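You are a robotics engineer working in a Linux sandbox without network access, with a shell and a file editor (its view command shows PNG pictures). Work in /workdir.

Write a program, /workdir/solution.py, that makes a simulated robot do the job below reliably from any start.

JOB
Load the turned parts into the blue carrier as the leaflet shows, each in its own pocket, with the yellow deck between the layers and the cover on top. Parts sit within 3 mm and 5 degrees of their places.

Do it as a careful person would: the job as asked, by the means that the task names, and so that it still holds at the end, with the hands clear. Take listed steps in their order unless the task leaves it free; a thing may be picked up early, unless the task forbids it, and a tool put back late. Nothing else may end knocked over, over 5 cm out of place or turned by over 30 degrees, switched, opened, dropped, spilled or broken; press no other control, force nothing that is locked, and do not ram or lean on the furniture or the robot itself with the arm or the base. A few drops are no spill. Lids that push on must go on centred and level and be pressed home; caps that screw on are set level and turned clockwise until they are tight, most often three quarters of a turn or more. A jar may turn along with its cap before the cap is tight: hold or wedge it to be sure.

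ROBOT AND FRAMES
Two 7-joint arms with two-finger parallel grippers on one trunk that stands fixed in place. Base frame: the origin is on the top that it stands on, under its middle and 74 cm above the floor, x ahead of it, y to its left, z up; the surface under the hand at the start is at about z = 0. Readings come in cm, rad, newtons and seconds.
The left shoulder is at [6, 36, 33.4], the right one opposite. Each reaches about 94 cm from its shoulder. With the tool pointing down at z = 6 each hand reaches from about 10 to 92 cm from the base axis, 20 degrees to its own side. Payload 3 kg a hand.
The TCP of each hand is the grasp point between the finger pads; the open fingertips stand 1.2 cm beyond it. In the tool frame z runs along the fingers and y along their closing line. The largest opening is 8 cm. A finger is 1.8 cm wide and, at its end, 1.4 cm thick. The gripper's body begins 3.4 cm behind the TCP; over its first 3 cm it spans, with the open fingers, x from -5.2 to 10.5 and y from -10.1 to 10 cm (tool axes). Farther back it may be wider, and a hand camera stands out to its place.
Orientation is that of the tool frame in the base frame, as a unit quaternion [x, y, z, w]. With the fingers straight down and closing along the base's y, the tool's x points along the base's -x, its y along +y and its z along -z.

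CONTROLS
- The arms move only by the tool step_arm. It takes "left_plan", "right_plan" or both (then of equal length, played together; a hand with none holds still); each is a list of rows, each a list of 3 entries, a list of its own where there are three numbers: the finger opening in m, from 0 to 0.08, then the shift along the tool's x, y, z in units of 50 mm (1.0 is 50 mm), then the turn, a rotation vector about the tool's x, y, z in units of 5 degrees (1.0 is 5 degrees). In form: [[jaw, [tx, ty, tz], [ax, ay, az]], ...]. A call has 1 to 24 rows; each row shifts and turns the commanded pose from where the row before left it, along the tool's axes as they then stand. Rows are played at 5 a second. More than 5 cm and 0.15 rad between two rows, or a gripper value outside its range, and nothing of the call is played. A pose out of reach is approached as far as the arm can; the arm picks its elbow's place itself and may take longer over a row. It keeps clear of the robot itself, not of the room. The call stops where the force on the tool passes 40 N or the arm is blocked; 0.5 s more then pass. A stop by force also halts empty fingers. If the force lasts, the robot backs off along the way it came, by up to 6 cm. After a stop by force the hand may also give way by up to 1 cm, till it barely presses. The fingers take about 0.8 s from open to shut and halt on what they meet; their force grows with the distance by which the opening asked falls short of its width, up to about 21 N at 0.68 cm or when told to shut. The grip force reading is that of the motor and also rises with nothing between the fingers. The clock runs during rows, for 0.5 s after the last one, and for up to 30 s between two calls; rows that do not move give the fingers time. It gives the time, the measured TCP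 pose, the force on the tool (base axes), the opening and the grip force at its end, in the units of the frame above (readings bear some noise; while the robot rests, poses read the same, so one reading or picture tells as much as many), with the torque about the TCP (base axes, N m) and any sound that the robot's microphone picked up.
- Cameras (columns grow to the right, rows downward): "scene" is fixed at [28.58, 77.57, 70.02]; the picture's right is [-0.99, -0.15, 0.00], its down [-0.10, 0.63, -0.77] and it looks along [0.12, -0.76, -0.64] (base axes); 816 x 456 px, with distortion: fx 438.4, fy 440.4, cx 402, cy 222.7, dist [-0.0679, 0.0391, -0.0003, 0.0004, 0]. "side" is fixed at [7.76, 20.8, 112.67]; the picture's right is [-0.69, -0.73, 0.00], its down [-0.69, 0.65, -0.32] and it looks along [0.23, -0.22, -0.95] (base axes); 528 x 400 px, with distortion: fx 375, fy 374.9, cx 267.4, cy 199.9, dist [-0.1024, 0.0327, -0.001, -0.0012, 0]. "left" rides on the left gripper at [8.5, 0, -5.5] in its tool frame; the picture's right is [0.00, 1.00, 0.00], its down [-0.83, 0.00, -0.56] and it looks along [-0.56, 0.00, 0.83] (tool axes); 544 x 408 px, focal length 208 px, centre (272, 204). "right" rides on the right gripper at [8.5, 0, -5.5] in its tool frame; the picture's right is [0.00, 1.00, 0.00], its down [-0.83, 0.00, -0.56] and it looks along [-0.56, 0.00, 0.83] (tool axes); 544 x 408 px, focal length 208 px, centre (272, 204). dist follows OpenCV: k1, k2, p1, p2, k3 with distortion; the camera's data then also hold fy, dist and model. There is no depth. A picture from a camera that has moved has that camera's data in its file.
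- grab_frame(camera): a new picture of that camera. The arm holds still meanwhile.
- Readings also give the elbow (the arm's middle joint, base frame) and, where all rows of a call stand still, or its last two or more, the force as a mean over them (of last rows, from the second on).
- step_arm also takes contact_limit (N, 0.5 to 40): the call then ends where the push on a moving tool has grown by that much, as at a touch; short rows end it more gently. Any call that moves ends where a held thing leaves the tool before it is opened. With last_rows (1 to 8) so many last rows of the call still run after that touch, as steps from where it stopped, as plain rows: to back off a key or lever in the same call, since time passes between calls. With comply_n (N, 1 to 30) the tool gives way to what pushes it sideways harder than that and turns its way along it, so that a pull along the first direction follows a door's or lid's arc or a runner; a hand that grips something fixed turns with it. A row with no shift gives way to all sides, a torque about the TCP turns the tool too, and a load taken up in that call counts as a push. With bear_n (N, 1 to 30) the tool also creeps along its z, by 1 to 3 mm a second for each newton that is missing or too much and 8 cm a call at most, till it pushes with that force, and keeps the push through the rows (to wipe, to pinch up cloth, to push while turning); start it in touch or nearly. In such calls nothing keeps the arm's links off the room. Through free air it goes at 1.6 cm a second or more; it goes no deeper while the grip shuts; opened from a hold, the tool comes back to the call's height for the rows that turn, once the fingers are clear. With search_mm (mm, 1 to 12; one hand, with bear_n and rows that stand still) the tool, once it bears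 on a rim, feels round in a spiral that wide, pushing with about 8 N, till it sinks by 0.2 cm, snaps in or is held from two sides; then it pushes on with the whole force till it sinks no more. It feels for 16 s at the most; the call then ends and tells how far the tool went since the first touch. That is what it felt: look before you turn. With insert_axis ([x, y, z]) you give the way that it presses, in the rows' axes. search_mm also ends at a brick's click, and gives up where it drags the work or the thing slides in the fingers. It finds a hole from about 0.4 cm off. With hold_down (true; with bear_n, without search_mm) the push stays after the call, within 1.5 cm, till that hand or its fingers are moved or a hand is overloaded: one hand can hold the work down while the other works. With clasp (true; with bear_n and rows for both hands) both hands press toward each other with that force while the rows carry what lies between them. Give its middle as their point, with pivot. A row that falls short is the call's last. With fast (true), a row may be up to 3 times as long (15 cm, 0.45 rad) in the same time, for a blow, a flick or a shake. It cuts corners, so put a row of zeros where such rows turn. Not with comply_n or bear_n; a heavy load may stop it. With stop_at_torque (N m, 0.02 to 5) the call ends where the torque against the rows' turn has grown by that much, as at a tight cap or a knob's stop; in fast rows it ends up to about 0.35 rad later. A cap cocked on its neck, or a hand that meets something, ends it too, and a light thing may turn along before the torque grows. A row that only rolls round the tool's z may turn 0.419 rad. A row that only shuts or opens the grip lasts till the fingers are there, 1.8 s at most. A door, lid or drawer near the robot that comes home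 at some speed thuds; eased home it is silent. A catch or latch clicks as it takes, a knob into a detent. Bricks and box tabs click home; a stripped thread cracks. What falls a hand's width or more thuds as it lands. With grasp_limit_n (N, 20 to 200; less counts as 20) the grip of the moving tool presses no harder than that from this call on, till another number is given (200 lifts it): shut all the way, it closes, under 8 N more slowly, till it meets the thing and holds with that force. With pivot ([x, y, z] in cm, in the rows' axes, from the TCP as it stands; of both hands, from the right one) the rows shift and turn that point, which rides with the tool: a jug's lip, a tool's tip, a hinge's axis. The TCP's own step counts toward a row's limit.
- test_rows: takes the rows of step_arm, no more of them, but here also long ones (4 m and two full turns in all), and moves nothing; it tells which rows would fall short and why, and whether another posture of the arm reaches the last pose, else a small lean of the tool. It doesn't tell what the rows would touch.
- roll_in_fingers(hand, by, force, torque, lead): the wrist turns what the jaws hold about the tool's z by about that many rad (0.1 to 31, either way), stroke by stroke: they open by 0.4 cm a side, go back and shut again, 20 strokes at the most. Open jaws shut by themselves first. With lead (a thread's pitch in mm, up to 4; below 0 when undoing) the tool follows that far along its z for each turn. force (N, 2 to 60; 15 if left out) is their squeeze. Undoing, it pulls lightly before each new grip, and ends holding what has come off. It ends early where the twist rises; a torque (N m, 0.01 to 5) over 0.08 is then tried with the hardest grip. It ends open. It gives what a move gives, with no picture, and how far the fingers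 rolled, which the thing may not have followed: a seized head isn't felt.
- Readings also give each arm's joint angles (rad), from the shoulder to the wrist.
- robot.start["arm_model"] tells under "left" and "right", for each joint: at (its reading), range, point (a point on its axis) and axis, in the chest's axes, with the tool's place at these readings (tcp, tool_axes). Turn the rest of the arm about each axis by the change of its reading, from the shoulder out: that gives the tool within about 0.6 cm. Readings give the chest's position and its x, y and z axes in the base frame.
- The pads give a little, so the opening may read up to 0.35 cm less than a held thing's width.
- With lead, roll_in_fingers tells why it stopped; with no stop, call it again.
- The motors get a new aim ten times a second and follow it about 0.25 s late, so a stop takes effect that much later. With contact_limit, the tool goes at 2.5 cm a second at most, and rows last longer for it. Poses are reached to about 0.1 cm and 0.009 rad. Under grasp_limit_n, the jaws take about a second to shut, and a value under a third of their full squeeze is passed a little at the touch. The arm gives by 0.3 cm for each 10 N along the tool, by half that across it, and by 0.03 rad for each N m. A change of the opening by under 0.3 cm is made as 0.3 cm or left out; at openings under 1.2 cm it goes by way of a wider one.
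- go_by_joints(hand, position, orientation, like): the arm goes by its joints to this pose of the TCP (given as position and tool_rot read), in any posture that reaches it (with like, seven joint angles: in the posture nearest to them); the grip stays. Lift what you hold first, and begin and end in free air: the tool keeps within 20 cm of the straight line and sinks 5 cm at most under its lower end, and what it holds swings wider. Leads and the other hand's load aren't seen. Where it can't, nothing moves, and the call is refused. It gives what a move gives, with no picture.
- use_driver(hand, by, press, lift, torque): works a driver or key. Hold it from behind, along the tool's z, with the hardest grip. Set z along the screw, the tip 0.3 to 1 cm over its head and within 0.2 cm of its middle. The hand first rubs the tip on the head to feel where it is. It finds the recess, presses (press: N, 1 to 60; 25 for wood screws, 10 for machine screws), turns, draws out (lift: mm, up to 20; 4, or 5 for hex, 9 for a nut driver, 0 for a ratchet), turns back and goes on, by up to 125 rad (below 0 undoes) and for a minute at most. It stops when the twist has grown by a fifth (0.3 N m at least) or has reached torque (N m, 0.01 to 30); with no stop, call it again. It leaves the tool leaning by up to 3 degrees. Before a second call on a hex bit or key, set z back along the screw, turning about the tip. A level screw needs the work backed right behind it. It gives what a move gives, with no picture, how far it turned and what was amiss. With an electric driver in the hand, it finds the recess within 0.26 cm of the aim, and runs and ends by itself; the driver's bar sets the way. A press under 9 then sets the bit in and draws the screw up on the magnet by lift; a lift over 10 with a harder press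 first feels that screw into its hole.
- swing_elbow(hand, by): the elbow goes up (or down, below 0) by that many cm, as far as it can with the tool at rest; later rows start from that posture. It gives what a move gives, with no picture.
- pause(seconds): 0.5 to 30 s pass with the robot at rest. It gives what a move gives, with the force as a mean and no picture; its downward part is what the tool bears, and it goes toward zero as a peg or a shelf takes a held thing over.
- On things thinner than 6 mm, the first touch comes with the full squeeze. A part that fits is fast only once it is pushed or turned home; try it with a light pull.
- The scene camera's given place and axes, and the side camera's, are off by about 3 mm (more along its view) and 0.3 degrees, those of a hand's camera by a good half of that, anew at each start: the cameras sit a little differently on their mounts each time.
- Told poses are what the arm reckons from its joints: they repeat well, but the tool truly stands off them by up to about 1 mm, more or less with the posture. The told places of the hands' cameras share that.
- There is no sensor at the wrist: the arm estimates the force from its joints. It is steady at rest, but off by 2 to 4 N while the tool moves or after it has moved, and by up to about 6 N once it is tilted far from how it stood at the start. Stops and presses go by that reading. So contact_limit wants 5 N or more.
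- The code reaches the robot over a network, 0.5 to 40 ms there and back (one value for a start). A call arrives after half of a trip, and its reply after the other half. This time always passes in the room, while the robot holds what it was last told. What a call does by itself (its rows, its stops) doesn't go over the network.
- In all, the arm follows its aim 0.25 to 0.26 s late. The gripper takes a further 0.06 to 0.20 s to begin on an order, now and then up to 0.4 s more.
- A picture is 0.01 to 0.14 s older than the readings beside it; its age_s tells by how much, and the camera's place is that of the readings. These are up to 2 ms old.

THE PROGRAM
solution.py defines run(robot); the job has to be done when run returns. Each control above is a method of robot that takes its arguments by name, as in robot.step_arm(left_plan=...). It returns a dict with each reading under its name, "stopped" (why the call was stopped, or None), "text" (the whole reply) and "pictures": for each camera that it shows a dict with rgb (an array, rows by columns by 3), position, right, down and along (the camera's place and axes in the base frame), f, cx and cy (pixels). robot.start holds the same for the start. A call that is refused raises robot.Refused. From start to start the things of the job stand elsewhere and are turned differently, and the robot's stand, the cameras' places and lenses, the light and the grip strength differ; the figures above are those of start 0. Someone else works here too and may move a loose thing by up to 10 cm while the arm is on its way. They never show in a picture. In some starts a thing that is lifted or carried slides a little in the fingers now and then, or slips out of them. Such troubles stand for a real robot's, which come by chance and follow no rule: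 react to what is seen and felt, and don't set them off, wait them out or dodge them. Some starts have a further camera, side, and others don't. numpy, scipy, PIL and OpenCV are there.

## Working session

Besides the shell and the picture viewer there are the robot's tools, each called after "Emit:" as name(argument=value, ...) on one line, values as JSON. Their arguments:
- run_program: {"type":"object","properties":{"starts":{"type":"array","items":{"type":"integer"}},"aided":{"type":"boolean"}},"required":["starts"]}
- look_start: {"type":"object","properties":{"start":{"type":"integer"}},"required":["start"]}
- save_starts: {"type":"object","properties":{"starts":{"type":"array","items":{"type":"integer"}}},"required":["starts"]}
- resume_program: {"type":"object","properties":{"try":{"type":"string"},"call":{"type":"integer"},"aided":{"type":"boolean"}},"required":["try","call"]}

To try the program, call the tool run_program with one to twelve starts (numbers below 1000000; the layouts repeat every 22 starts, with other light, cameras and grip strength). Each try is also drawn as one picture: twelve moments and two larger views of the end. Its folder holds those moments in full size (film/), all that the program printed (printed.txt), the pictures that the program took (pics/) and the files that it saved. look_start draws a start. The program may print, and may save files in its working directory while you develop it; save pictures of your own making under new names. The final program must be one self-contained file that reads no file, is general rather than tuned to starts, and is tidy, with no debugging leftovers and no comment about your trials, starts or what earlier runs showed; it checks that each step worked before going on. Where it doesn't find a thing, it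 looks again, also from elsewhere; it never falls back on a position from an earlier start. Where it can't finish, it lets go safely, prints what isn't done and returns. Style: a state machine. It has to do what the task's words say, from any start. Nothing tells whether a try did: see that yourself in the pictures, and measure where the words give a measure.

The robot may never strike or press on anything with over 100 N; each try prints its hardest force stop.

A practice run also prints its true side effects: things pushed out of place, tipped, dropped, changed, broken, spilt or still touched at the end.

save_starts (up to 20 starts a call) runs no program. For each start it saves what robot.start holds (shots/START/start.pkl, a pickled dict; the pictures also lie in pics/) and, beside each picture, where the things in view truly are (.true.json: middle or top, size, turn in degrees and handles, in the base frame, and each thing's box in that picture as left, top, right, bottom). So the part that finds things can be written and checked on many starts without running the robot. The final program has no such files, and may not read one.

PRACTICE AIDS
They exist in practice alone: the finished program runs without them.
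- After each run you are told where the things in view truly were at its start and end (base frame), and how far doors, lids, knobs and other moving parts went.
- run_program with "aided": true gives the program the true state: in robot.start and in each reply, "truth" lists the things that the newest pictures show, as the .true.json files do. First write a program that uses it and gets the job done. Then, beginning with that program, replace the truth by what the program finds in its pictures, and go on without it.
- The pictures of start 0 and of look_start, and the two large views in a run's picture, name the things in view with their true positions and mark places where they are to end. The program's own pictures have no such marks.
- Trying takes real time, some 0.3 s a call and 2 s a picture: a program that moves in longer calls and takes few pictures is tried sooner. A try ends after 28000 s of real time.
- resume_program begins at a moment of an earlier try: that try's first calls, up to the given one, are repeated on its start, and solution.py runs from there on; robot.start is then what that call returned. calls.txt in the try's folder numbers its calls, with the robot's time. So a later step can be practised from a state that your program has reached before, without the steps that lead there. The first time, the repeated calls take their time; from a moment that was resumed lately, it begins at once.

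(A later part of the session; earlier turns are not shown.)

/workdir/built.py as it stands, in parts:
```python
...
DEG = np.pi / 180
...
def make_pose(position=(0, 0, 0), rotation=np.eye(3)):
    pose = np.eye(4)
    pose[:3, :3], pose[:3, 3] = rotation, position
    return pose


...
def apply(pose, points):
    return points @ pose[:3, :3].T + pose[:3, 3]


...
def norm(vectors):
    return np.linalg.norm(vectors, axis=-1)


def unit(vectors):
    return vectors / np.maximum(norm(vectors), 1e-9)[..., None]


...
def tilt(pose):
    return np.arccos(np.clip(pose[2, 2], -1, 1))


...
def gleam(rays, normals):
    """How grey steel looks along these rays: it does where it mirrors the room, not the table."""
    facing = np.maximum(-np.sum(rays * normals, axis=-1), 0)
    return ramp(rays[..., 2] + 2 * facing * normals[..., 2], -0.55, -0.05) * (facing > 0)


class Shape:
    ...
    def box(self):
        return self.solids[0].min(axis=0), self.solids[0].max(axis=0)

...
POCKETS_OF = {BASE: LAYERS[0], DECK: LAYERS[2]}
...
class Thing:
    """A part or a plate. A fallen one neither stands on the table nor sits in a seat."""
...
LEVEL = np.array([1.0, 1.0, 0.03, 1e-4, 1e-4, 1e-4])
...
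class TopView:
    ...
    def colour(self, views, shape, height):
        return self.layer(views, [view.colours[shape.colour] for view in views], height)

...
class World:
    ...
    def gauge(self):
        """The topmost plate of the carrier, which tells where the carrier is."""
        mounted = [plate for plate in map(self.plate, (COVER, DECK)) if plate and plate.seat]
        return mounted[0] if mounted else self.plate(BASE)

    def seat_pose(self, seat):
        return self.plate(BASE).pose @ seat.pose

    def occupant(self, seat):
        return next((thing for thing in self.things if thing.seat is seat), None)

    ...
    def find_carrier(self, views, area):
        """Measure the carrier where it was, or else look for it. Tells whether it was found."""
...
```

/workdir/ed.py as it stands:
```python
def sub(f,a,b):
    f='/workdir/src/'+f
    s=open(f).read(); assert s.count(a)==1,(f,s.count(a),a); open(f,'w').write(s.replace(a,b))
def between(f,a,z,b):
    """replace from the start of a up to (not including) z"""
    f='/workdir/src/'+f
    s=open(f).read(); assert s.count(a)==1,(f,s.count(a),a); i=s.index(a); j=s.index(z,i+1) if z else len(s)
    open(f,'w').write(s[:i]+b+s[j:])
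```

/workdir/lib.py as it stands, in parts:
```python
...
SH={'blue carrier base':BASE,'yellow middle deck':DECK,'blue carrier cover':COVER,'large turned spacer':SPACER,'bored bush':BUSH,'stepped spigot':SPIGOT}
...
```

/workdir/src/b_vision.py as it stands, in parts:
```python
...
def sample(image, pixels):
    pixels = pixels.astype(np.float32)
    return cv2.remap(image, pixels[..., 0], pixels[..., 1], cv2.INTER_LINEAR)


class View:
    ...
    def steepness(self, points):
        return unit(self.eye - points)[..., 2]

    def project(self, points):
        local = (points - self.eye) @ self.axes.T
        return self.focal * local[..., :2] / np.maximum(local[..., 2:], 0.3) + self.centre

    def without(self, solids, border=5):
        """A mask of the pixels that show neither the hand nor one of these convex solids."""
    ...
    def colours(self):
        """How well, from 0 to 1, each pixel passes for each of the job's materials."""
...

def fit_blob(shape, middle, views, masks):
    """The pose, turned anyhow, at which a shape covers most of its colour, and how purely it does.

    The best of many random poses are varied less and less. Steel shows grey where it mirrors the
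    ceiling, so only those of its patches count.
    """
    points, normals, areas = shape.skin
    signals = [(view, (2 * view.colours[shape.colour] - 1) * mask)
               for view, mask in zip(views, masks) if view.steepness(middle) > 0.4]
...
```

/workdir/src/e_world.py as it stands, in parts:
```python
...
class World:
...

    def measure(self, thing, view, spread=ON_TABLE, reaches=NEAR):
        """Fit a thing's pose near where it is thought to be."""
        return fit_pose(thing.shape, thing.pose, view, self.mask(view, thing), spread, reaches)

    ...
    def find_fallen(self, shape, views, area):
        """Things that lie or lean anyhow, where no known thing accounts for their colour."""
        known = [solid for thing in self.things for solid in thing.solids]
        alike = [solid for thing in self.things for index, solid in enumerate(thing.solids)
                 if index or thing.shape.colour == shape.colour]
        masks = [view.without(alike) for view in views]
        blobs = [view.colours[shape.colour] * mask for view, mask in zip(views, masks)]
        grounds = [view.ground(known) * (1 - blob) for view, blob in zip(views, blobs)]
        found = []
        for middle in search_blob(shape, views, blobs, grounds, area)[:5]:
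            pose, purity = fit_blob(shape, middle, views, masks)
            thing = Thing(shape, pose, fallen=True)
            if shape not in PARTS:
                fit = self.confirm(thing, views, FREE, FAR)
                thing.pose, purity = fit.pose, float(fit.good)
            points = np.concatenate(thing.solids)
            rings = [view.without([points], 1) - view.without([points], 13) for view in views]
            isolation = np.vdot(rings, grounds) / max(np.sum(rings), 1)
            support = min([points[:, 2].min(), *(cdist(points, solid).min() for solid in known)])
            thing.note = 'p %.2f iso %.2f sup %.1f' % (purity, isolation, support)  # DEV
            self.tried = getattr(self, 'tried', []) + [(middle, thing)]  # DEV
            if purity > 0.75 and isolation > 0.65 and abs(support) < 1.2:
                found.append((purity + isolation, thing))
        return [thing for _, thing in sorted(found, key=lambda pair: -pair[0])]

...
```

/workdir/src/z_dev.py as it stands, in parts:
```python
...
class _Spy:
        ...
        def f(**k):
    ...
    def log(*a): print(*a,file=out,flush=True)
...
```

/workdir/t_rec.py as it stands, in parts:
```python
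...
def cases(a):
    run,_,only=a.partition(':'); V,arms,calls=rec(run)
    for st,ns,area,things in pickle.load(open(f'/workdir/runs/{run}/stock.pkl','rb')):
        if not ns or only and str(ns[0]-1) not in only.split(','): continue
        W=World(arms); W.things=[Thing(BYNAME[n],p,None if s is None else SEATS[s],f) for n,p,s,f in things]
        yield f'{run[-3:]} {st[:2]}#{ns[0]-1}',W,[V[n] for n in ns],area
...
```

```bash
cd /workdir && cat src/z_dev.py build.sh ed.py lib.py t_rec.py t_dbg.py t_stock.py tl.py cr.py; ls runs | tail -30
```

```text
# ---- development hooks
import pickle, time, traceback, os
np.set_printoptions(precision=2, suppress=True, linewidth=200)
_SH={'blue carrier base':BASE,'yellow middle deck':DECK,'blue carrier cover':COVER,'large turned spacer':SPACER,'bored bush':BUSH,'stepped spigot':SPIGOT}
class _Stop(Exception): pass
class _Spy:
    def __init__(s,r,log): s.r=r; s.start=r.start; s.Refused=r.Refused; s.calls=[]; s.log=log; s.clock=0; s.truth=[]; s.n=0; s.pics=0; s.old={}
    def __getattr__(s,n):
        def f(**k):
            t0=time.time()
            try: r=getattr(s.r,n)(**k)
            except s.Refused as e: s.calls.append((n,k,str(e))); s.log('   REFUSED',n,str(e)[:300]); raise
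            s.n+=1; s.old[n]=s.old.get(n,0)+time.time()-t0
            c={a:b for a,b in r.items() if a!='pictures'}
            c['pictures']={a:{**b,'rgb':cv2.imencode('.png',np.asarray(b['rgb']))[1]} for a,b in (r.get('pictures') or {}).items()}
            s.calls.append((n,k,c)); s.clock=r.get('clock',s.clock)
            if n=='grab_frame':
                s.truth=r.get('truth') or []; s.pics+=1
            if r.get('stopped') and n!='grab_frame': s.log('   stop',n,[a for a in k if 'plan' not in a and n=='step_arm'],str(r['stopped'])[:110])
            if 'search_mm' in k or 'bear_n' in k: s.log('   bear:',r['text'].split('\n')[0][:330])
            return r
        return f
def _hook(robot,log):
    spy=_Spy(robot,log); job=Job(spy); rng=np.random.default_rng(int(np.asarray(robot.start['pictures']['scene']['rgb']).sum()))
    def terr(shape,pose):
        c=[t for t in spy.truth if _SH.get(t['name']) is shape]
        if not c: return ''
        h=max(s[:,2].max() for s in shape.solids); p=apply(pose,h/2*Z)
        t=min(c,key=lambda t:norm(p-t['centre']))
        return f"true-err {p-t['centre']} tilt {t['tilt']}"
    m=World.measure
    def measure(w,thing,views,*a):
        f=m(w,thing,views,*a)
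        if job.now not in('survey','search','check'):
            d=difference(f.pose,thing.pose); log('   fit#%d'%spy.pics,thing.shape.name,f.shown,f.count,'%.2f'%f.share,'' if f.good else 'BAD','d',d[:3],d[3:]/DEG,terr(thing.shape,f.pose))
        return f
    World.measure=measure
    ts=World.take_stock; job.stock=[]; seats=[s for l in LAYERS for s in l]
    def take(w,views,area):
        job.stock.append((job.now,list(range(spy.pics-len(views)+1,spy.pics+1)),area,[(t.shape.name,t.pose,seats.index(t.seat) if t.seat else None,t.fallen) for t in w.things])); ts(w,views,area)
    World.take_stock=take
    global find_held
    fh=find_held
    def find_held(thing,view):
        p=fh(thing,view); d=difference(p,thing.pose); log('   held#%d'%spy.pics,thing.shape.name,'d',d[:3],d[3:]/DEG,terr(thing.shape,p)); return p
    for arm in job.arms:
        def mk(arm,name):
            g=getattr(arm,name)
            def w(goal,*a,**k):
                ok=g(goal,*a,**k); d=difference(arm.pose,goal)
                if name=='feel' or not ok or norm(d[:3])>.3: log('   '+name,arm.name,goal[:3,3],ok,'miss',d[:3],d[3:]/DEG,'w',arm.width,'F',spy.calls[-1][2][arm.name+'_contact_force'] if isinstance(spy.calls[-1][2],dict) else '')
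                return ok
            setattr(arm,name,w)
        mk(arm,'feel'); mk(arm,'swing')
    for st in State:
        def mk(name):
            g=getattr(job,name,None)
            def w():
                job.now=name; t=time.process_time(); t0=t; log(name.upper(),'t=%.0f'%spy.clock,'call',spy.n,'pic',spy.pics)
                r=g()
                if DEV_DROPS and name=='grasp' and r is State.CARRY:
                    job.ng=getattr(job,'ng',0)+1; plate=job.thing.shape not in PARTS; job.dropmode=None
                    if getattr(job,'nd',0)<4 and rng.random()<(0.22 if plate else 0.25): job.dropmode='grasp' if rng.random()<(0.7 if plate else 0.45) else 'carry'
                if DEV_DROPS and name==getattr(job,'dropmode',None) and r in(State.CARRY,State.ALIGN):
                    a=job.arm; job.nd=getattr(job,'nd',0)+1; job.dropmode=None; d=spin(rng.uniform(0,7))[:3,0]
                    if job.thing.shape in PARTS and name=='grasp': a.move(a.aim@make_pose(rotation=turn(rng.uniform(25,50)*DEG*Y*(1 if a.aim[2,0]<.3 else -1))))
                    elif name=='carry': a.move(shifted(a.aim,rng.uniform(-3,3,3)*[1,1,0]))
                    a.jaw=min(a.width+1.5,8); a.move(shifted(a.aim,3*d),step=1.0); log('   DROP',job.thing.shape.name,a.pose[:3,3]); r=State.LOST
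                if name in('survey','search','check'):
                    for t in job.world.things:
                        if t.fallen: log('   fallen',t.shape.name,t.place,t.pose[:3,2],terr(t.shape,t.pose))
                    log('  ',len(job.world.things),' '.join(f"{t.shape.name}{'*' if t.seat else ''}({t.place[0]:.1f},{t.place[1]:.1f}{',tilt%.0f'%(tilt(t.pose)/DEG) if tilt(t.pose)>.1 else ''})" for t in job.world.things))
                if name in('choose','carry') and r in(State.APPROACH,State.ALIGN):
                    G=job.goal; log('  >',job.arm.name,job.thing.shape.name,G.tool[:3,3],'yaw %.0f pitch %.0f cost %.1f'%(heading(G.tool[:3,1])/DEG-90,np.arcsin(G.tool[2,0])/DEG,G.cost),np.array(G.gaps),G.posture,'cpu %.1f'%(time.process_time()-t))
                if name=='grasp' and job.in_hand is not None: log('   width',job.arm.width,'in_hand',job.in_hand[:3,3])
                if name=='align' and r is State.INSERT and spy.truth:
                    def te(t):
                        c=[u for u in spy.truth if _SH.get(u['name']) is t.shape]
                        p=apply(t.pose,max(s[:,2].max() for s in t.shape.solids)/2*Z)
                        return min((p-u['centre'] for u in c),key=norm,default=np.full(3,np.nan))
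                    y=job.arm.pose[:3,1]; F=np.array([np.cross(y,-Z),y,Z])
                    log('   bias',job.arm.name,job.thing.shape.name,'%.0f'%(np.arcsin(job.arm.pose[2,0])/DEG),*np.round(np.r_[F@te(job.thing),F@te(job.world.gauge())],2))
                job.hist=getattr(job,'hist',[])+[name]
                if job.hist[-45:].count('release')==0 and len(job.hist)>45: raise _Stop()
                if spy.clock>DEV_CLOCK or job.surveys>DEV_SURVEYS: raise _Stop()
                return r
            if g: setattr(job,name,w)
        mk(st.name.lower())
    return spy,job
def run(robot):
    out=open('log.txt','w')
    def log(*a): print(*a,file=out,flush=True)
    spy,job=_hook(robot,log); t=time.time()
    try: job.run()
    except _Stop: print('DEV STOP')
    except Exception: log(traceback.format_exc()); print(traceback.format_exc()[-600:])
    print('clock %.0f real %.0f cpu %.0f calls %d pics %d surveys %d'%(spy.clock,time.time()-t,time.process_time(),spy.n,spy.pics,job.surveys))
    print({a:int(b) for a,b in spy.old.items()},time.strftime('%H:%M:%S'))
    pickle.dump(job.stock,open('stock.pkl','wb'))
    pickle.dump(({a:b for a,b in robot.start.items() if a!='pictures'},spy.calls),open('rec.pkl','wb'))
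DEV_DROPS=True; DEV_CLOCK=1900; DEV_SURVEYS=4
#!/bin/sh
cd /workdir
if [ "$1" = final ]; then cat src/[a-y]_*.py | grep -v '# DEV$' > solution.py; else cat src/[a-z]_*.py > solution.py; fi
python -c "import solution" && wc -l solution.py
def sub(f,a,b):
    f='/workdir/src/'+f
    s=open(f).read(); assert s.count(a)==1,(f,s.count(a),a); open(f,'w').write(s.replace(a,b))
def between(f,a,z,b):
    """replace from the start of a up to (not including) z"""
    f='/workdir/src/'+f
    s=open(f).read(); assert s.count(a)==1,(f,s.count(a),a); i=s.index(a); j=s.index(z,i+1) if z else len(s)
    open(f,'w').write(s[:i]+b+s[j:])
import glob as _g
exec(compile(''.join(open(f).read() for f in sorted(_g.glob('/workdir/src/[a-y]_*.py'))),'/workdir/built.py','exec'))
open('/workdir/built.py','w').write(''.join(open(f).read() for f in sorted(_g.glob('/workdir/src/[a-y]_*.py'))))
from types import SimpleNamespace as NS
import pickle,glob,json,sys,time
from mont import mont
np.set_printoptions(precision=3,suppress=True,linewidth=170)
MOUNT=make_pose([8.5,0,-5.5],np.array([[0,1,0],[-0.8305,0,-0.557],[-0.557,0,0.8305]]).T)
def oldview(f,opening=8):
    r=pickle.load(open(f,'rb')); p=list(r['pictures'].values())[0]
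    C=make_pose(p['position'],np.array([p['right'],p['down'],p['along']]).T)
    v=View(p,NS(pose=C@inverse(MOUNT),width=opening,mount_error=np.zeros(3))); v.truth=r.get('truth'); v.hand=list(r['pictures'])[0]; v.file=f; return v
SH={'blue carrier base':BASE,'yellow middle deck':DECK,'blue carrier cover':COVER,'large turned spacer':SPACER,'bored bush':BUSH,'stepped spigot':SPIGOT}
def tposes(truth):
    return [(SH[t['name']],make_pose([*t['centre'][:2],t['foot_top_z'][0]],turn(t['yaw']*DEG*Z))) for t in truth if t['name'] in SH]
def draw(v,items,sc=2,mask=None):
    im=v.rgb[:,:,::-1].copy()
    if mask is not None: im*=(0.6+0.4*mask)[...,None]
    im=cv2.resize(im.astype(np.uint8),None,fx=sc,fy=sc,interpolation=cv2.INTER_CUBIC)
    for sh,T in items:
        for e in sh.edges(apply(inverse(T),v.eye)):
            for u in v.project(apply(T,e.points)):
                if np.abs(u).max()<2000: cv2.circle(im,tuple(((u+.5)*sc*16-8).astype(int)),14,(0,0,255),-1,cv2.LINE_AA,4)
    return im
def rec(run):
    """views of a recorded run, numbered from 1, with calibrated mounts"""
    start,calls=pickle.load(open(glob.glob(f'/workdir/runs/{run}')[0]+'/rec.pkl','rb'))
    arms={n:Arm(NS(start=start),n) for n in('left','right')}; V=[None]
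    for i,(n,k,c) in enumerate(calls):
        if isinstance(c,str) or n=='test_rows': continue
        if n=='grab_frame':
            if k['camera'] not in arms: V.append(None); continue
            p=dict(c['pictures'][k['camera']]); p['rgb']=cv2.imdecode(p['rgb'],1)
            v=View(p,arms[k['camera']]); v.truth=c.get('truth') or []; v.call=i; V.append(v)
        else:
            for a in arms.values(): a.read(c)
    for a in arms.values(): a.calibrate([v for v in V[1:9] if v.arm is a])
    return V,list(arms.values()),calls
def crop(im,c,r,sc=2):
    im=cv2.copyMakeBorder(im,400,400,400,400,0); x,y=(np.array(c)*sc+400).astype(int); return im[y-r:y+r,x-r:x+r]
"""t_rec.py run[:pic,pic] ... : re-does each take_stock and compares with the truth"""
from lib import *
from multiprocessing import Pool
SEATS=[s for l in LAYERS for s in l]; BYNAME={s.name:s for s in(*PARTS,BASE,DECK,COVER)}
def cases(a):
    run,_,only=a.partition(':'); V,arms,calls=rec(run)
    for st,ns,area,things in pickle.load(open(f'/workdir/runs/{run}/stock.pkl','rb')):
        if not ns or only and str(ns[0]-1) not in only.split(','): continue
        W=World(arms); W.things=[Thing(BYNAME[n],p,None if s is None else SEATS[s],f) for n,p,s,f in things]
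        yield f'{run[-3:]} {st[:2]}#{ns[0]-1}',W,[V[n] for n in ns],area
def kind(t,W):
    sh=SH[t['name']]; up=t['tilt']<5 or t['tilt']>175 and sh is not SPIGOT; p=np.array(t['centre'])-sh.height/2*Z
    if up and abs(p[2])<.15: return 'stand'
    if up and any(s.shape is sh and norm(W.seat_pose(s)[:3,3]-p)<.55 for s in SEATS): return 'seat'
    return 'fallen'
def one(a):
    out=[]
    for tag,W,vs,area in cases(a):
        t0=time.time(); W.take_stock(vs,area); T=[]; msg=[]
        for t in [t for v in vs[::-1] for t in v.truth if SH.get(t['name']) in PARTS]:
            if not any(u['name']==t['name'] and norm(np.subtract(u['centre'],t['centre']))<2 for u in T): T.append(t)
        for t in T:
            k=kind(t,W); c=[x for x in W.things if x.shape is SH[t['name']] and norm(x.middle-t['centre'])<2]
            e='none' if not c else 'seat' if c[0].seat else 'fallen' if c[0].fallen else 'stand'
            if e!=k: msg.append(f"!{SH[t['name']].name}{t['centre']}t{t['tilt']} {k}->{e}")
            elif k=='fallen': msg.append('ok %s t%d/%d d%.1f %s'%(c[0].shape.name,t['tilt'],tilt(c[0].pose)/DEG,norm(c[0].middle-t['centre']),getattr(c[0],'note','')))
        for x in W.things:
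            if x.fallen and x.shape in PARTS and not any(SH[t['name']] is x.shape and norm(x.middle-t['centre'])<2 for t in T): msg.append(f'!ghost {x.shape.name}{x.middle.round(0)} {getattr(x,"note","")}')
        if msg: out.append(f'{tag} {len(W.things)} '+'; '.join(msg))
    return out
if __name__=='__main__':
    A=[x for a in sys.argv[1:] for x in ([a] if ':' in a else [f.split('/')[-1] for f in sorted(glob.glob('/workdir/runs/'+a))])]
    with Pool(2) as P:
        for o in P.imap(one,A):
            for l in o: print(l)
from t_rec import *
ims=[]
for a in sys.argv[1:]:
    for tag,W,vs,area in cases(a):
        W.take_stock(vs,area); T=[t for v in vs for t in v.truth if SH.get(t['name']) in PARTS and kind(t,W)=='fallen']
        print(tag,[(t['centre'],t['tilt']) for t in T[:1]],*['%s->%s t%.0f %s'%(m.round(0),t.middle.round(1),tilt(t.pose)/DEG,t.note) for m,t in getattr(W,'tried',[]) if not T or norm(m-T[0]['centre'])<5],sep=' | ')
        if T:
            alike=[solid for thing in W.things if not thing.fallen for index, solid in enumerate(thing.solids) if index or thing.shape.colour=='grey']
            for v in vs[:3]:
                im=draw(v,[],2,v.without(alike)); im[...,2]=np.maximum(im[...,2],cv2.resize(v.colours['grey'],None,fx=2,fy=2)*255); im=crop(im,np.clip(v.project(np.array(T[0]['centre'])),0,400),80,2); ims.append(im)
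while len(ims)%6: ims.append(ims[0]*0)
cv2.imwrite('tmp/a.png',np.vstack([np.hstack(ims[i:i+6]) for i in range(0,len(ims),6)]))
from lib import *
for r in sys.argv[1:]:
    V,arms,calls=rec(r); W=World(arms); t=time.time(); W.take_stock(V[1:9],WHOLE_AREA); W.map_clutter(V[1:9])
    T=tposes({(t['name'],tuple(t['centre'])):t for v in V[1:9] for t in v.truth}.values())
    e=[min([norm(p[:3,3]-t.place) for s,p in T if s is t.shape],default=0) for t in W.things]
    g=Planner(W).viewpoint(arms[0],W.gauge().place,14*X)
    print(r,len(W.things),'maxerr %.2f'%max(e),'%.1fs'%(time.time()-t),g.tool[:3,3])
"""compact timeline: tl.py run [from_t] [to_t] [maxchars]"""
import sys,re,glob
def sq(l): return re.sub(r' +',' ',l).replace('[ ','[').replace(' ]',']').replace('true-err','te').strip()
for f in sorted(glob.glob(f'/workdir/runs/{sys.argv[1]}/log.txt')):
    t0=float(sys.argv[2]) if len(sys.argv)>2 else 0; t1=float(sys.argv[3]) if len(sys.argv)>3 else 1e9; out=[]; t=0
    for l in open(f):
        m=re.match(r'([A-Z_]+) t=(\d+) call (\d+) pic (\d+)',l)
        if m: t=int(m[2]); st=m[1]
        if not t0<=t<=t1: continue
        s=sq(l)
        if m:
            if st in('SEARCH','SURVEY','CHECK'): out.append(f'{st}@{t}#{m[4]}')
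            elif st in('SET_DOWN','LOST','RELEASE'): out.append(st[:3].lower() if st!='LOST' else 'LOST')
        elif s.startswith('DROP'): out.append('\n  '+s)
        elif s.startswith('fallen'): out.append('{'+s[7:]+'}')
        elif re.match(r'\d+ ',s): out[-1]+=':'+s.split()[0] if not out[-1].endswith('}') else ''
        elif s.startswith('>') and st=='CHOOSE': w=s.split(); out.append('>'+w[1][0]+w[2][:3]+re.search(r'pitch (\S+)',s)[1])
        elif 'BAD' in s: out.append('bad'+st[:2])
        elif s.startswith('feel') and 'False' in s and st in('GRASP','ALIGN'): out.append('hit'+st[:2])
        elif '40 N' in s: out.append('40N')
    print('==',f.split('/')[3],' '.join(out)[:int(sys.argv[4]) if len(sys.argv)>4 else 1500])
"""cr.py run:first-last:x,y,z ...  one row of crops each"""
from lib import *
rows=[]
for a in sys.argv[1:]:
    run,ns,p=a.split(':'); V,arms,calls=rec(run); p=np.array(eval(p),float); n0,n1=map(int,ns.split('-')); ims=[]
    for v in V[n0:n1+1]:
        im=crop(draw(v,[],2),np.clip(v.project(p),-50,500),100,2); ims.append(im if im.shape==(200,200,3) else np.zeros((200,200,3),np.uint8))
    print(run,[(t['name'][-6:],t['centre'],t['tilt']) for t in V[n0+1].truth if norm(t['centre']-p)<4])
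    rows.append(np.hstack(ims))
w=max(r.shape[1] for r in rows); cv2.imwrite('/workdir/tmp/a.png',np.vstack([np.pad(r,((0,0),(0,w-r.shape[1]),(0,0))) for r in rows]))
014_start114
014_start115
014_start116
014_start117
014_start118
014_start119
015_start110
015_start115
015_start120
015_start121
015_start122
015_start123
015_start124
015_start125
015_start126
015_start127
015_start128
015_start129
016_start132
016_start133
016_start135
016_start136
016_start137
016_start138
016_start139
016_start142
016_start144
016_start146
016_start147
016_start150
```

```bash
cd /workdir && export OMP_NUM_THREADS=1 OPENBLAS_NUM_THREADS=1 && python - <<'E'
from ed import *
sub('e_world.py','''        alike = [solid for thing in self.things for index, solid in enumerate(thing.solids)
                 if index or thing.shape.colour == shape.colour]
        masks = [view.without(alike) for view in views]
''','''        masks = [self.unexplained(view, shape.colour) for view in views]
''')
sub('e_world.py','''    def measure(self, thing''','''    def unexplained(self, view, colour):
        """The pixels in which nothing that is known shows a colour. Higher things hide lower ones."""
        solids = [(solid, index or thing.shape.colour == colour)
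                  for thing in self.things for index, solid in enumerate(thing.solids)]
        mask = view.unhidden
        for solid, alike in sorted(solids, key=lambda pair: pair[0][:, 2].max()):
            mask = np.where(view.without([solid]), mask, view.unhidden * (not alike))
        return mask

    def measure(self, thing''')
between('b_vision.py','def fit_blob',None,'''def fit_blob(shape, spot, views, masks):
    """The pose, turned anyhow, at which a shape covers most of its colour, and how purely it does.

    For each of a few leans, the best of many random poses are varied less and less. Steel shows
    grey where it mirrors the ceiling, so only those of its patches count.
    """
    points, normals, areas = shape.skin
    signals = [(view, (2 * view.colours[shape.colour] - 1) * mask)
               for view, mask in zip(views, masks) if view.steepness(spot) > 0.4]
    random = np.random.default_rng(0)
    size, results = shape.box[1][1], []
    for lean in (0, 45 * DEG, 90 * DEG):
        turns = Rotation.from_euler("ZYZ", random.normal([0, lean, 0], [9, 0.2, 9], (300, 3)))
        places = random.normal(spot, size / 4, (300, 3)) - np.cos(lean) * turns.apply(shape.middle)
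        for spread in np.geomspace(0.25, 0.02, 14):
            rotations = turns.as_matrix().transpose(0, 2, 1)
            patches, outward = (points - shape.middle) @ rotations + places[:, None], normals @ rotations
            covered, shown = np.zeros((2, len(places)))
            for view, signal in signals:
                rays = unit(patches - view.eye)
                facing = np.maximum(-np.sum(rays * outward, axis=2), 0)
                weights = facing * areas / norm(places - view.eye)[:, None] ** 2
                if shape.colour == "grey":
                    weights *= gleam(rays, outward)
                values = weights * sample(signal, view.project(patches))
                covered, shown = covered + values.sum(axis=1), shown + np.abs(values).sum(axis=1)
            possible = (rotations[:, 2, 2] > -0.5) & (patches[..., 2].min(axis=1) > -0.2)
            best = np.argsort(-covered - possible)[:12]
            noise = random.normal(0, spread, (120, 6)) * (np.arange(120) >= 12)[:, None]
            places = places[np.tile(best, 10)] + noise[:, :3] * size / 2
            turns = Rotation.from_rotvec(noise[:, 3:]) * turns[np.tile(best, 10)]
        pose = make_pose(places[0], turns[0].as_matrix()) @ make_pose(-shape.middle)
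        results.append((covered[best[0]], pose, covered[best[0]] / max(shown[best[0]], 1e-9)))
    fit_blob.log = ' '.join('%.0f:%.1f/%.2f' % (tilt(p) / DEG, 1000 * c, u) for c, p, u in results)  # DEV
    return max(results, key=lambda result: result[0])[1:]
''')
sub('e_world.py',"(purity, isolation, support)  # DEV","(purity, isolation, support) + ' ' + fit_blob.log  # DEV")
E
sed -i 's/alike=\[solid for thing.*$/pass/; s/v.without(alike)/W.unexplained(v,"grey")/' t_dbg.py
time python t_rec.py '016_*' 2>&1 | cut -c1-260
```

```text
132 se#22 15 ok spacer t61/75 d0.4 p 0.99 iso 0.95 sup 0.1 16:61.2/0.94 7:60.6/0.87 75:75.1/0.99
132 ch#108 15 !spigot[27.5, -9.9, 8.5]t0 seat->fallen
133 se#31 15 ok spacer t32/36 d0.1 p 0.95 iso 0.94 sup 0.2 37:62.5/0.95 36:62.6/0.95 81:57.4/0.87
133 se#40 15 ok spacer t61/72 d0.1 p 0.99 iso 0.93 sup 0.3 23:53.0/0.90 19:53.7/0.85 72:67.6/0.99; ok spacer t32/22 d1.0 p 0.94 iso 0.87 sup 0.2 22:53.9/0.94 73:52.3/0.92 98:52.1/0.92
133 se#45 15 ok spacer t61/72 d0.4 p 0.95 iso 0.93 sup 0.2 16:43.0/0.92 14:43.0/0.92 73:50.6/0.95
133 se#108 15 ok spigot t81/85 d0.8 p 0.84 iso 0.99 sup 0.1 24:16.5/0.56 89:25.3/0.81 85:26.3/0.84
133 se#118 15 !spigot[36.1, 10.1, 8.5]t81 fallen->seat
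133 ch#138 15 ok spigot t81/82 d0.9 p 0.89 iso 0.99 sup 0.3 5:22.5/0.59 83:36.2/0.91 83:36.3/0.89
133 su#141 15 ok spigot t81/82 d0.8 p 0.81 iso 1.00 sup 0.1 6:11.4/0.57 84:18.0/0.81 82:18.0/0.81
133 ch#149 15 ok spigot t81/84 d0.9 p 0.88 iso 0.99 sup 0.2 36:23.1/0.55 85:36.5/0.88 84:36.5/0.88
133 su#152 15 ok spigot t81/85 d0.8 p 0.77 iso 0.99 sup 0.2 10:10.2/0.46 110:13.9/0.60 85:17.7/0.77
133 ch#160 15 ok spigot t81/85 d0.9 p 0.88 iso 0.99 sup 0.1 11:22.4/0.57 83:26.3/0.70 85:36.5/0.88
133 su#163 15 ok spigot t81/83 d0.8 p 0.79 iso 1.00 sup 0.2 10:8.8/0.55 83:13.0/0.79 84:12.9/0.79
133 su#171 15 ok spigot t81/82 d0.8 p 0.80 iso 1.00 sup 0.1 6:11.0/0.53 87:18.4/0.80 82:18.4/0.80
133 ch#179 15 ok spigot t81/83 d0.9 p 0.90 iso 0.99 sup 0.1 4:22.9/0.60 83:36.1/0.90 85:36.1/0.90
135 se#16 15 ok spacer t0/1 d0.3 p 1.00 iso 0.97 sup 0.1 2:63.5/1.00 4:62.8/1.00 95:54.9/0.81
135 se#30 15 ok spacer t0/2 d0.2 p 1.00 iso 0.93 sup 0.2 2:57.4/1.00 2:57.3/1.00 85:55.0/0.93
135 se#36 15 ok spacer t90/85 d0.2 p 0.98 iso 0.99 sup 0.0 3:42.9/0.79 86:58.3/0.98 93:58.3/0.98
136 se#59 15 ok bush t90/84 d0.2 p 1.00 iso 0.96 sup -0.0 2:19.6/0.81 85:36.3/1.00 84:36.3/1.00
136 se#78 15 ok bush t90/83 d0.3 p 0.99 iso 0.97 sup 0.1 1:21.8/0.87 84:36.1/1.00 83:36.1/0.99
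136 se#82 15 ok bush t90/84 d0.3 p 1.00 iso 0.97 sup 0.1 1:22.1/0.87 85:36.9/1.00 85:36.9/1.00
136 se#86 15 ok bush t90/83 d0.2 p 1.00 iso 0.97 sup -0.0 1:22.7/0.89 83:37.1/1.00 82:37.1/1.00
136 se#90 15 ok bush t90/84 d0.2 p 1.00 iso 0.98 sup 0.1 1:22.1/0.88 85:36.7/1.00 85:36.7/1.00
136 se#94 15 ok bush t90/84 d0.2 p 1.00 iso 0.97 sup 0.1 1:22.1/0.87 85:37.0/1.00 84:36.9/1.00
136 se#98 15 ok bush t90/84 d0.2 p 1.00 iso 0.97 sup 0.0 1:22.3/0.88 85:36.5/1.00 95:36.5/1.00
136 se#102 15 ok bush t90/84 d0.2 p 1.00 iso 0.97 sup 0.0 3:22.1/0.86 84:37.0/1.00 83:37.0/1.00
136 se#114 15 ok bush t90/89 d0.4 p 0.99 iso 0.99 sup 0.3 2:20.6/0.88 88:34.7/0.99 89:34.7/0.99
136 se#118 15 ok bush t90/82 d0.3 p 1.00 iso 0.96 sup 0.0 1:22.5/0.89 83:36.8/1.00 83:36.8/1.00
136 se#122 15 ok bush t90/83 d0.3 p 1.00 iso 0.96 sup 0.0 0:22.7/0.89 83:37.3/1.00 83:37.2/1.00
136 se#126 15 ok bush t90/83 d0.2 p 1.00 iso 0.96 sup 0.0 1:22.7/0.89 83:37.4/1.00 84:37.4/1.00
136 se#130 15 ok bush t90/91 d0.4 p 1.00 iso 0.99 sup 0.3 0:20.6/0.88 88:35.0/1.00 92:35.1/1.00
136 se#134 15 ok bush t90/90 d0.4 p 1.00 iso 0.99 sup 0.3 2:21.1/0.89 90:35.1/1.00 90:35.2/1.00
136 se#138 15 ok bush t90/82 d0.2 p 1.00 iso 0.95 sup -0.0 2:22.3/0.88 83:37.4/1.00 84:37.4/1.00
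136 se#142 15 ok bush t90/83 d0.3 p 1.00 iso 0.96 sup 0.1 2:22.2/0.87 84:37.1/1.00 84:37.1/1.00
136 se#146 15 ok bush t90/97 d0.3 p 0.99 iso 0.96 sup 0.0 1:22.3/0.88 83:36.8/0.99 98:36.8/0.99
136 se#150 15 ok bush t90/83 d0.2 p 1.00 iso 0.96 sup -0.1 0:22.6/0.88 83:37.0/1.00 84:37.0/1.00
136 se#154 15 ok bush t90/84 d0.2 p 1.00 iso 0.97 sup 0.1 1:22.4/0.88 85:37.0/1.00 84:37.0/1.00
136 se#158 15 ok bush t90/84 d0.2 p 1.00 iso 0.96 sup -0.0 1:22.5/0.89 84:37.1/1.00 95:37.0/1.00
136 se#162 15 ok bush t90/85 d0.3 p 1.00 iso 0.98 sup 0.1 0:20.7/0.88 85:35.1/1.00 86:35.1/1.00
136 se#166 15 ok bush t90/88 d0.4 p 1.00 iso 0.99 sup 0.3 1:20.7/0.89 89:35.2/1.00 88:35.1/1.00
136 se#170 15 ok bush t90/82 d0.3 p 1.00 iso 0.96 sup 0.0 1:21.8/0.87 82:36.9/1.00 84:36.9/1.00
137 se#39 15 ok spacer t61/75 d0.3 p 0.99 iso 0.98 sup 0.1 9:59.1/0.92 9:59.1/0.92 75:74.8/0.99
137 se#43 15 ok spacer t61/101 d0.4 p 0.96 iso 0.94 sup 0.1 7:56.3/0.90 7:56.2/0.88 102:70.0/0.96
137 su#54 15 ok spacer t61/53 d0.2 p 0.95 iso 0.98 sup 0.2 5:38.6/0.92 53:48.7/0.95 54:48.8/0.95
137 se#62 15 ok spacer t61/56 d0.4 p 0.85 iso 0.97 sup 0.1 6:53.6/0.81 23:54.1/0.85 57:65.7/0.85
138 se#14 15 ok spacer t0/6 d0.2 p 1.00 iso 1.00 sup 0.2 7:61.0/1.00 5:60.8/1.00 88:50.6/0.81
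138 se#20 15 ok spacer t90/95 d0.3 p 0.99 iso 0.99 sup -0.0 2:41.3/0.79 96:56.2/0.96 95:58.0/0.99
138 se#73 15 ok spacer t180/5 d0.1 p 1.00 iso 0.93 sup 0.1 5:63.0/1.00 6:62.7/1.00 97:57.0/0.93
139 se#28 15 ok spacer t90/99 d0.4 p 0.93 iso 0.98 sup -0.2 18:25.7/0.83 25:25.7/0.82 100:33.7/0.93
139 se#46 15 ok spacer t90/87 d0.2 p 0.93 iso 0.98 sup -0.2 25:36.7/0.87 24:36.7/0.89 87:46.0/0.93
142 se#75 15 ok bush t26/24 d0.3 p 0.83 iso 0.99 sup 0.2 24:28.8/0.83 24:28.6/0.81 71:12.0/0.25
142 ch#91 14 !bush[27.5, -2.8, 9.1]t26 fallen->none
142 su#94 14 !bush[27.5, -2.8, 9.1]t26 fallen->none
142 ch#102 14 !bush[27.5, -2.8, 9.1]t26 fallen->none
142 su#105 15 ok bush t26/24 d0.3 p 0.78 iso 1.00 sup 0.1 24:21.8/0.77 24:22.0/0.78 80:12.2/0.32
142 ch#113 15 ok bush t26/14 d0.7 p 0.75 iso 1.00 sup 0.2 15:16.1/0.74 14:16.1/0.75 101:10.4/0.33
142 su#116 15 ok bush t26/26 d0.6 p 0.92 iso 1.00 sup 0.1 26:10.7/0.92 26:9.9/0.81 94:6.3/0.37
142 ch#124 14 !bush[27.5, -2.8, 9.1]t26 fallen->none
142 su#127 14 !bush[27.5, -2.8, 9.1]t26 fallen->none
142 ch#135 14 !bush[27.5, -2.8, 9.1]t26 fallen->none
144 se#11 15 ok spacer t0/1 d0.2 p 1.00 iso 0.99 sup 0.1 2:73.3/1.00 4:73.3/1.00 89:61.1/0.82
144 se#79 14 !bush[27.4, 2.7, 9.1]t28 fallen->none
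144 ch#100 15 !bush[27.4, 2.8, 9.1]t28 fallen->seat
146 se#44 15 ok spacer t90/88 d1.2 p 1.00 iso 1.00 sup 1.2 20:49.0/1.00 30:50.9/1.00 88:63.9/1.00
146 su#46 15 ok spacer t90/80 d0.3 p 0.99 iso 0.97 sup -0.1 24:15.3/0.99 37:15.3/0.96 80:18.8/0.99
146 se#54 15 ok spacer t90/87 d0.1 p 1.00 iso 0.99 sup -0.0 8:51.3/0.98 12:51.1/0.98 87:64.5/1.00
146 se#63 15 !spacer[8.4, 8.2, 2.4]t90 fallen->stand; ok spacer t0/3 d0.1 p 1.00 iso 0.97 sup 0.2 3:58.6/1.00 4:58.1/1.00 85:54.3/0.87
146 se#74 15 ok spacer t90/92 d0.7 p 1.00 iso 0.98 sup 0.5 10:7.9/1.00 12:7.9/0.99 92:9.6/1.00
146 su#86 15 ok spacer t90/78 d0.4 p 0.99 iso 0.99 sup -0.0 21:15.3/0.98 37:15.4/0.96 79:18.7/0.99
146 se#94 15 ok spacer t90/91 d0.5 p 1.00 iso 0.98 sup 0.4 1:49.9/0.97 6:49.9/0.99 92:60.9/1.00
146 su#97 15 ok spacer t90/101 d0.2 p 0.96 iso 0.99 sup -0.2 21:22.3/0.95 18:22.0/0.91 101:26.5/0.96
146 se#105 15 ok spacer t90/93 d0.4 p 1.00 iso 0.98 sup 0.3 1:49.7/1.00 2:47.3/0.86 93:60.3/1.00
146 su#108 15 ok spacer t90/80 d0.3 p 0.97 iso 0.99 sup -0.1 17:12.5/1.00 31:12.1/0.96 80:15.0/0.97
146 se#116 15 ok spacer t90/89 d0.2 p 1.00 iso 0.99 sup 0.2 1:47.1/0.83 91:61.0/1.00 90:61.1/1.00
146 su#119 15 ok spacer t90/77 d0.2 p 0.97 iso 0.99 sup -0.3 21:21.0/0.96 33:21.0/0.96 78:24.8/0.97
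146 se#127 15 ok spacer t90/91 d0.4 p 1.00 iso 0.99 sup 0.4 1:49.7/0.98 1:49.7/0.97 91:60.6/1.00
147 se#56 15 !spigot[19.6, 2.6, 1.8]t180 fallen->stand
147 se#68 15 !spigot[19.6, 2.6, 1.8]t180 fallen->stand
147 se#87 15 !spigot[19.5, 2.4, 1.8]t180 fallen->stand
147 se#101 15 !spigot[19.6, 2.5, 1.8]t180 fallen->stand
147 se#115 15 !spigot[19.6, 2.5, 1.8]t180 fallen->stand
147 se#122 15 !spigot[19.6, 2.5, 1.8]t180 fallen->stand
150 se#16 15 !spacer[46.2, 19.5, 2.9]t170 fallen->stand
150 se#62 15 ok bush t90/92 d0.1 p 0.98 iso 0.99 sup 0.0 23:18.7/0.79 92:34.7/0.98 86:34.7/0.98
150 se#66 15 ok bush t90/89 d0.1 p 0.98 iso 1.00 sup 0.1 5:17.5/0.68 90:35.5/0.98 90:35.5/0.97
150 se#75 15 ok bush t0/1 d0.2 p 0.92 iso 0.99 sup 0.2 1:38.8/0.92 3:38.5/0.93 87:15.9/0.27
150 su#78 15 ok bush t0/3 d0.3 p 0.94 iso 0.98 sup 0.1 2:20.6/0.94 3:20.6/0.94 79:8.3/0.26
150 se#92 15 ok bush t0/4 d0.2 p 0.93 iso 0.98 sup 0.2 4:21.9/0.93 2:21.9/0.95 91:9.1/0.24
150 su#95 15 ok bush t0/3 d0.2 p 0.91 iso 0.99 sup 0.2 3:21.7/0.91 4:21.7/0.91 82:10.4/0.30
150 se#105 14 !bush[34.8, 11.0, 9.5]t0 fallen->none
150 su#108 15 ok bush t0/4 d0.3 p 0.97 iso 1.00 sup 0.2 1:13.5/0.95 5:13.5/0.97 109:7.9/0.43
real	3m24.161s
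user	6m22.322s
sys	0m3.883s
```

```bash
cd /workdir && export OMP_NUM_THREADS=1 OPENBLAS_NUM_THREADS=1 && python t_dbg.py 016_start142:91,94 016_start144:79,100 016_start150:105 016_start133:118 2>&1 | cut -c1-400
```

```text
142 ch#91 | [([27.5, -2.8, 9.1], 26)] | [27. -2. 11.]->[27.2 -2.7  8.5] t18 p 0.62 iso 0.99 sup 0.2 18:19.2/0.62 24:16.2/0.43 83:17.6/0.44
142 su#94 | [([27.5, -2.8, 9.1], 26)] | [28. -2. 11.]->[27.3 -2.8  8.7] t20 p 0.68 iso 1.00 sup 0.2 20:14.6/0.68 20:14.6/0.68 84:9.5/0.31
144 se#79 | [([27.4, 2.7, 9.1], 28)] | [28.  3. 11.]->[27.4  2.8  8.7] t20 p 0.74 iso 1.00 sup 0.2 20:26.7/0.74 22:26.6/0.75 71:14.8/0.27
144 ch#100 | [([27.4, 2.8, 9.1], 28)]
150 se#105 | [([34.8, 11.0, 9.5], 0)]
133 se#118 | [([36.1, 10.1, 8.5], 81)]
```

View /workdir/tmp/a.png

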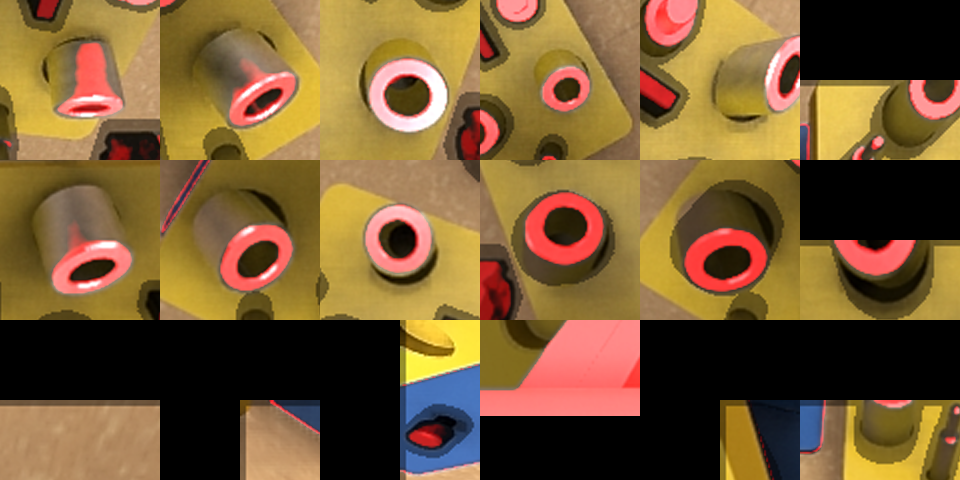

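```bash
cd /workdir && export OMP_NUM_THREADS=1 OPENBLAS_NUM_THREADS=1 && cat > t_seat.py <<'E'
from t_rec import *
for a in sys.argv[1:]:
    for tag,W,vs,area in cases(a):
        print(tag,'carrier',W.find_carrier(vs,area),len(vs))
        for seat in POCKETS_OF.get(W.gauge().shape,()):
            k=W.occupant(seat); th=k or Thing(seat.shape,W.seat_pose(seat),seat)
            T=[(t['centre'],t['tilt']) for t in vs[0].truth if SH.get(t['name']) is seat.shape and norm(t['centre']-th.middle)<2]
            print('  ',seat.shape.name,bool(k),T,*['[%.2f %d/%d d%.2f]'%(v.steepness(th.place),(f:=W.measure(th,v,LEVEL)).count,f.shown,norm(f.pose[:3,3]-th.place)) for v in vs[:3]])
E
python t_seat.py 016_start144:100 016_start133:118 016_start132:108; python tl.py 016_start144 0 2000 2500
```

```text
144 ch#100 carrier True 3
   bush True [([35.4, 2.8, 8.5], 0)] [0.98 48/48 d0.06] [0.78 46/48 d0.11] [0.91 48/48 d0.22]
   bush True [([27.4, 2.8, 9.1], 28)] [0.97 38/48 d0.47] [0.84 20/48 d0.47] [0.84 16/17 d0.39]
   spigot True [([35.5, 10.0, 8.5], 0)] [0.91 33/38 d0.08] [0.87 49/53 d0.08] [0.98 37/38 d0.06]
   spigot True [([27.4, 10.0, 8.5], 0)] [0.91 33/39 d0.06] [0.96 33/34 d0.17] [0.89 37/41 d0.28]
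   bush True [([35.5, 17.2, 8.5], 0)] [0.81 48/48 d0.09] [0.90 48/48 d0.13] [0.97 47/48 d0.15]
   bush True [([27.5, 17.2, 8.5], 0)] [0.81 48/48 d0.13] [0.99 47/48 d0.13] [0.89 48/48 d0.17]
133 se#118 carrier True 3
   bush True [([35.6, 2.8, 8.5], 0)] [0.60 0/0 d0.00] [0.45 0/0 d0.00] [0.42 0/0 d0.00]
   bush True [([27.5, 2.8, 8.5], 0)] [0.57 0/0 d0.00] [0.45 0/0 d0.00] [0.42 0/0 d0.00]
   spigot True [([36.1, 10.1, 8.5], 81)] [0.69 0/0 d0.00] [0.52 0/0 d0.00] [0.47 0/0 d0.00]
   spigot False [] [0.64 0/0 d0.00] [0.52 0/0 d0.00] [0.46 0/0 d0.00]
   bush True [([35.6, 17.1, 8.5], 0)] [0.78 0/0 d0.00] [0.61 0/0 d0.00] [0.54 8/9 d0.09]
   bush False [] [0.71 0/17 d0.74] [0.61 0/0 d0.00] [0.52 0/13 d0.00]
132 ch#108 carrier True 3
   bush True [([35.5, -17.3, 8.5], 0)] [0.98 48/48 d0.28] [0.90 47/48 d0.15] [0.80 48/48 d0.18]
   bush True [([27.5, -17.2, 8.5], 0)] [0.89 48/48 d0.40] [0.99 48/48 d0.22] [0.80 48/48 d0.13]
   spigot True [([35.5, -9.9, 8.5], 0)] [0.98 37/37 d0.40] [0.87 47/53 d0.21] [0.91 33/38 d0.05]
   spigot True [([27.5, -9.9, 8.5], 0)] [0.89 41/45 d0.47] [0.96 32/34 d0.20] [0.90 34/40 d0.05]
   bush True [([35.4, -2.9, 8.5], 0)] [0.90 48/48 d0.42] [0.78 48/48 d0.22] [0.98 47/48 d0.12]
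   bush True [([27.5, -2.7, 8.5], 0)] [0.83 8/8 d0.44] [0.84 48/48 d0.22] [0.97 48/48 d0.05]
== 016_start144 SURVEY@4#0:15 >lspa-0 
  DROP spacer [36.24 11.48 19.01] LOST SEARCH@70#11 {spacer [33.33 10.72 2.2] [0.04 0.02 1.] te [0.03 0.08 -0.11] tilt 0} >lspa-0 set >lspa-0 rel >lspa-0 
  DROP spacer [29.52 58.01 19.01] LOST SEARCH@170#24:15 >lspa-0 rel >lspa0 rel >rspa-0 rel >lspa20 rel >rspa35 set >rspa0 rel CHECK@404#55:15 >ldec-0 rel CHECK@458#63:15 >lbus0 rel >lspi-0 rel >lbus0 
  DROP bush [27.05 4.76 18.99] LOST SEARCH@548#79:15 >lbus-0 rel >lbus20 rel >lspi35 set >lspi-0 rel CHECK@693#100:15 >lcov0 rel CHECK@748#108:15
```

```bash
cd /workdir && python - <<'E'
import glob,re,collections,numpy as np
D=collections.defaultdict(list)
for f in glob.glob('runs/01[56]_*/log.txt'):
    for l in open(f):
        m=re.match(r'([A-Z_]+) t=',l)
        if m: st=m[1]
        m=re.match(r'\s+fit#(\d+) (\w+) (\d+) (\d+) ([\d.]+)',l)
        if m and st in('RELEASE','APPROACH','SET_DOWN'): D[st,m[2]].append((float(m[5]),int(m[3]),f[5:17]+'#'+m[1]))
for k in sorted(D):
    v=sorted(D[k]); g=[x for x in v if x[0]>=.65 and x[0]*x[1]>=20]
    print(k,len(v),'notgood',len(v)-len(g),'unsure',[(x[0],x[1],x[2][9:]) for x in g if x[0]<.8][:8],'med shown',np.median([x[1] for x in v]))
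E
```

```text
('APPROACH', 'bush') 154 notgood 46 unsure [(0.65, 48, '136#170'), (0.65, 48, '136#90')] med shown 48.0
('APPROACH', 'cover') 15 notgood 0 unsure [] med shown 149.0
('APPROACH', 'deck') 22 notgood 0 unsure [] med shown 214.0
('APPROACH', 'spacer') 204 notgood 8 unsure [(0.79, 48, '129#35'), (0.79, 48, '135#53'), (0.79, 48, '138#63'), (0.79, 48, '150#22')] med shown 48.0
('APPROACH', 'spigot') 73 notgood 0 unsure [] med shown 36.0
('RELEASE', 'bush') 76 notgood 0 unsure [] med shown 48.0
('RELEASE', 'carrier') 141 notgood 0 unsure [] med shown 119.0
('RELEASE', 'cover') 15 notgood 0 unsure [] med shown 117.0
('RELEASE', 'deck') 133 notgood 0 unsure [(0.76, 143, '133#130')] med shown 141.0
('RELEASE', 'spacer') 141 notgood 3 unsure [(0.77, 48, '110#41')] med shown 48.0
('RELEASE', 'spigot') 36 notgood 0 unsure [(0.79, 34, '128#77')] med shown 48.0
('SET_DOWN', 'bush') 18 notgood 0 unsure [] med shown 48.0
('SET_DOWN', 'spacer') 33 notgood 4 unsure [] med shown 48.0
('SET_DOWN', 'spigot') 14 notgood 0 unsure [] med shown 48.0
```

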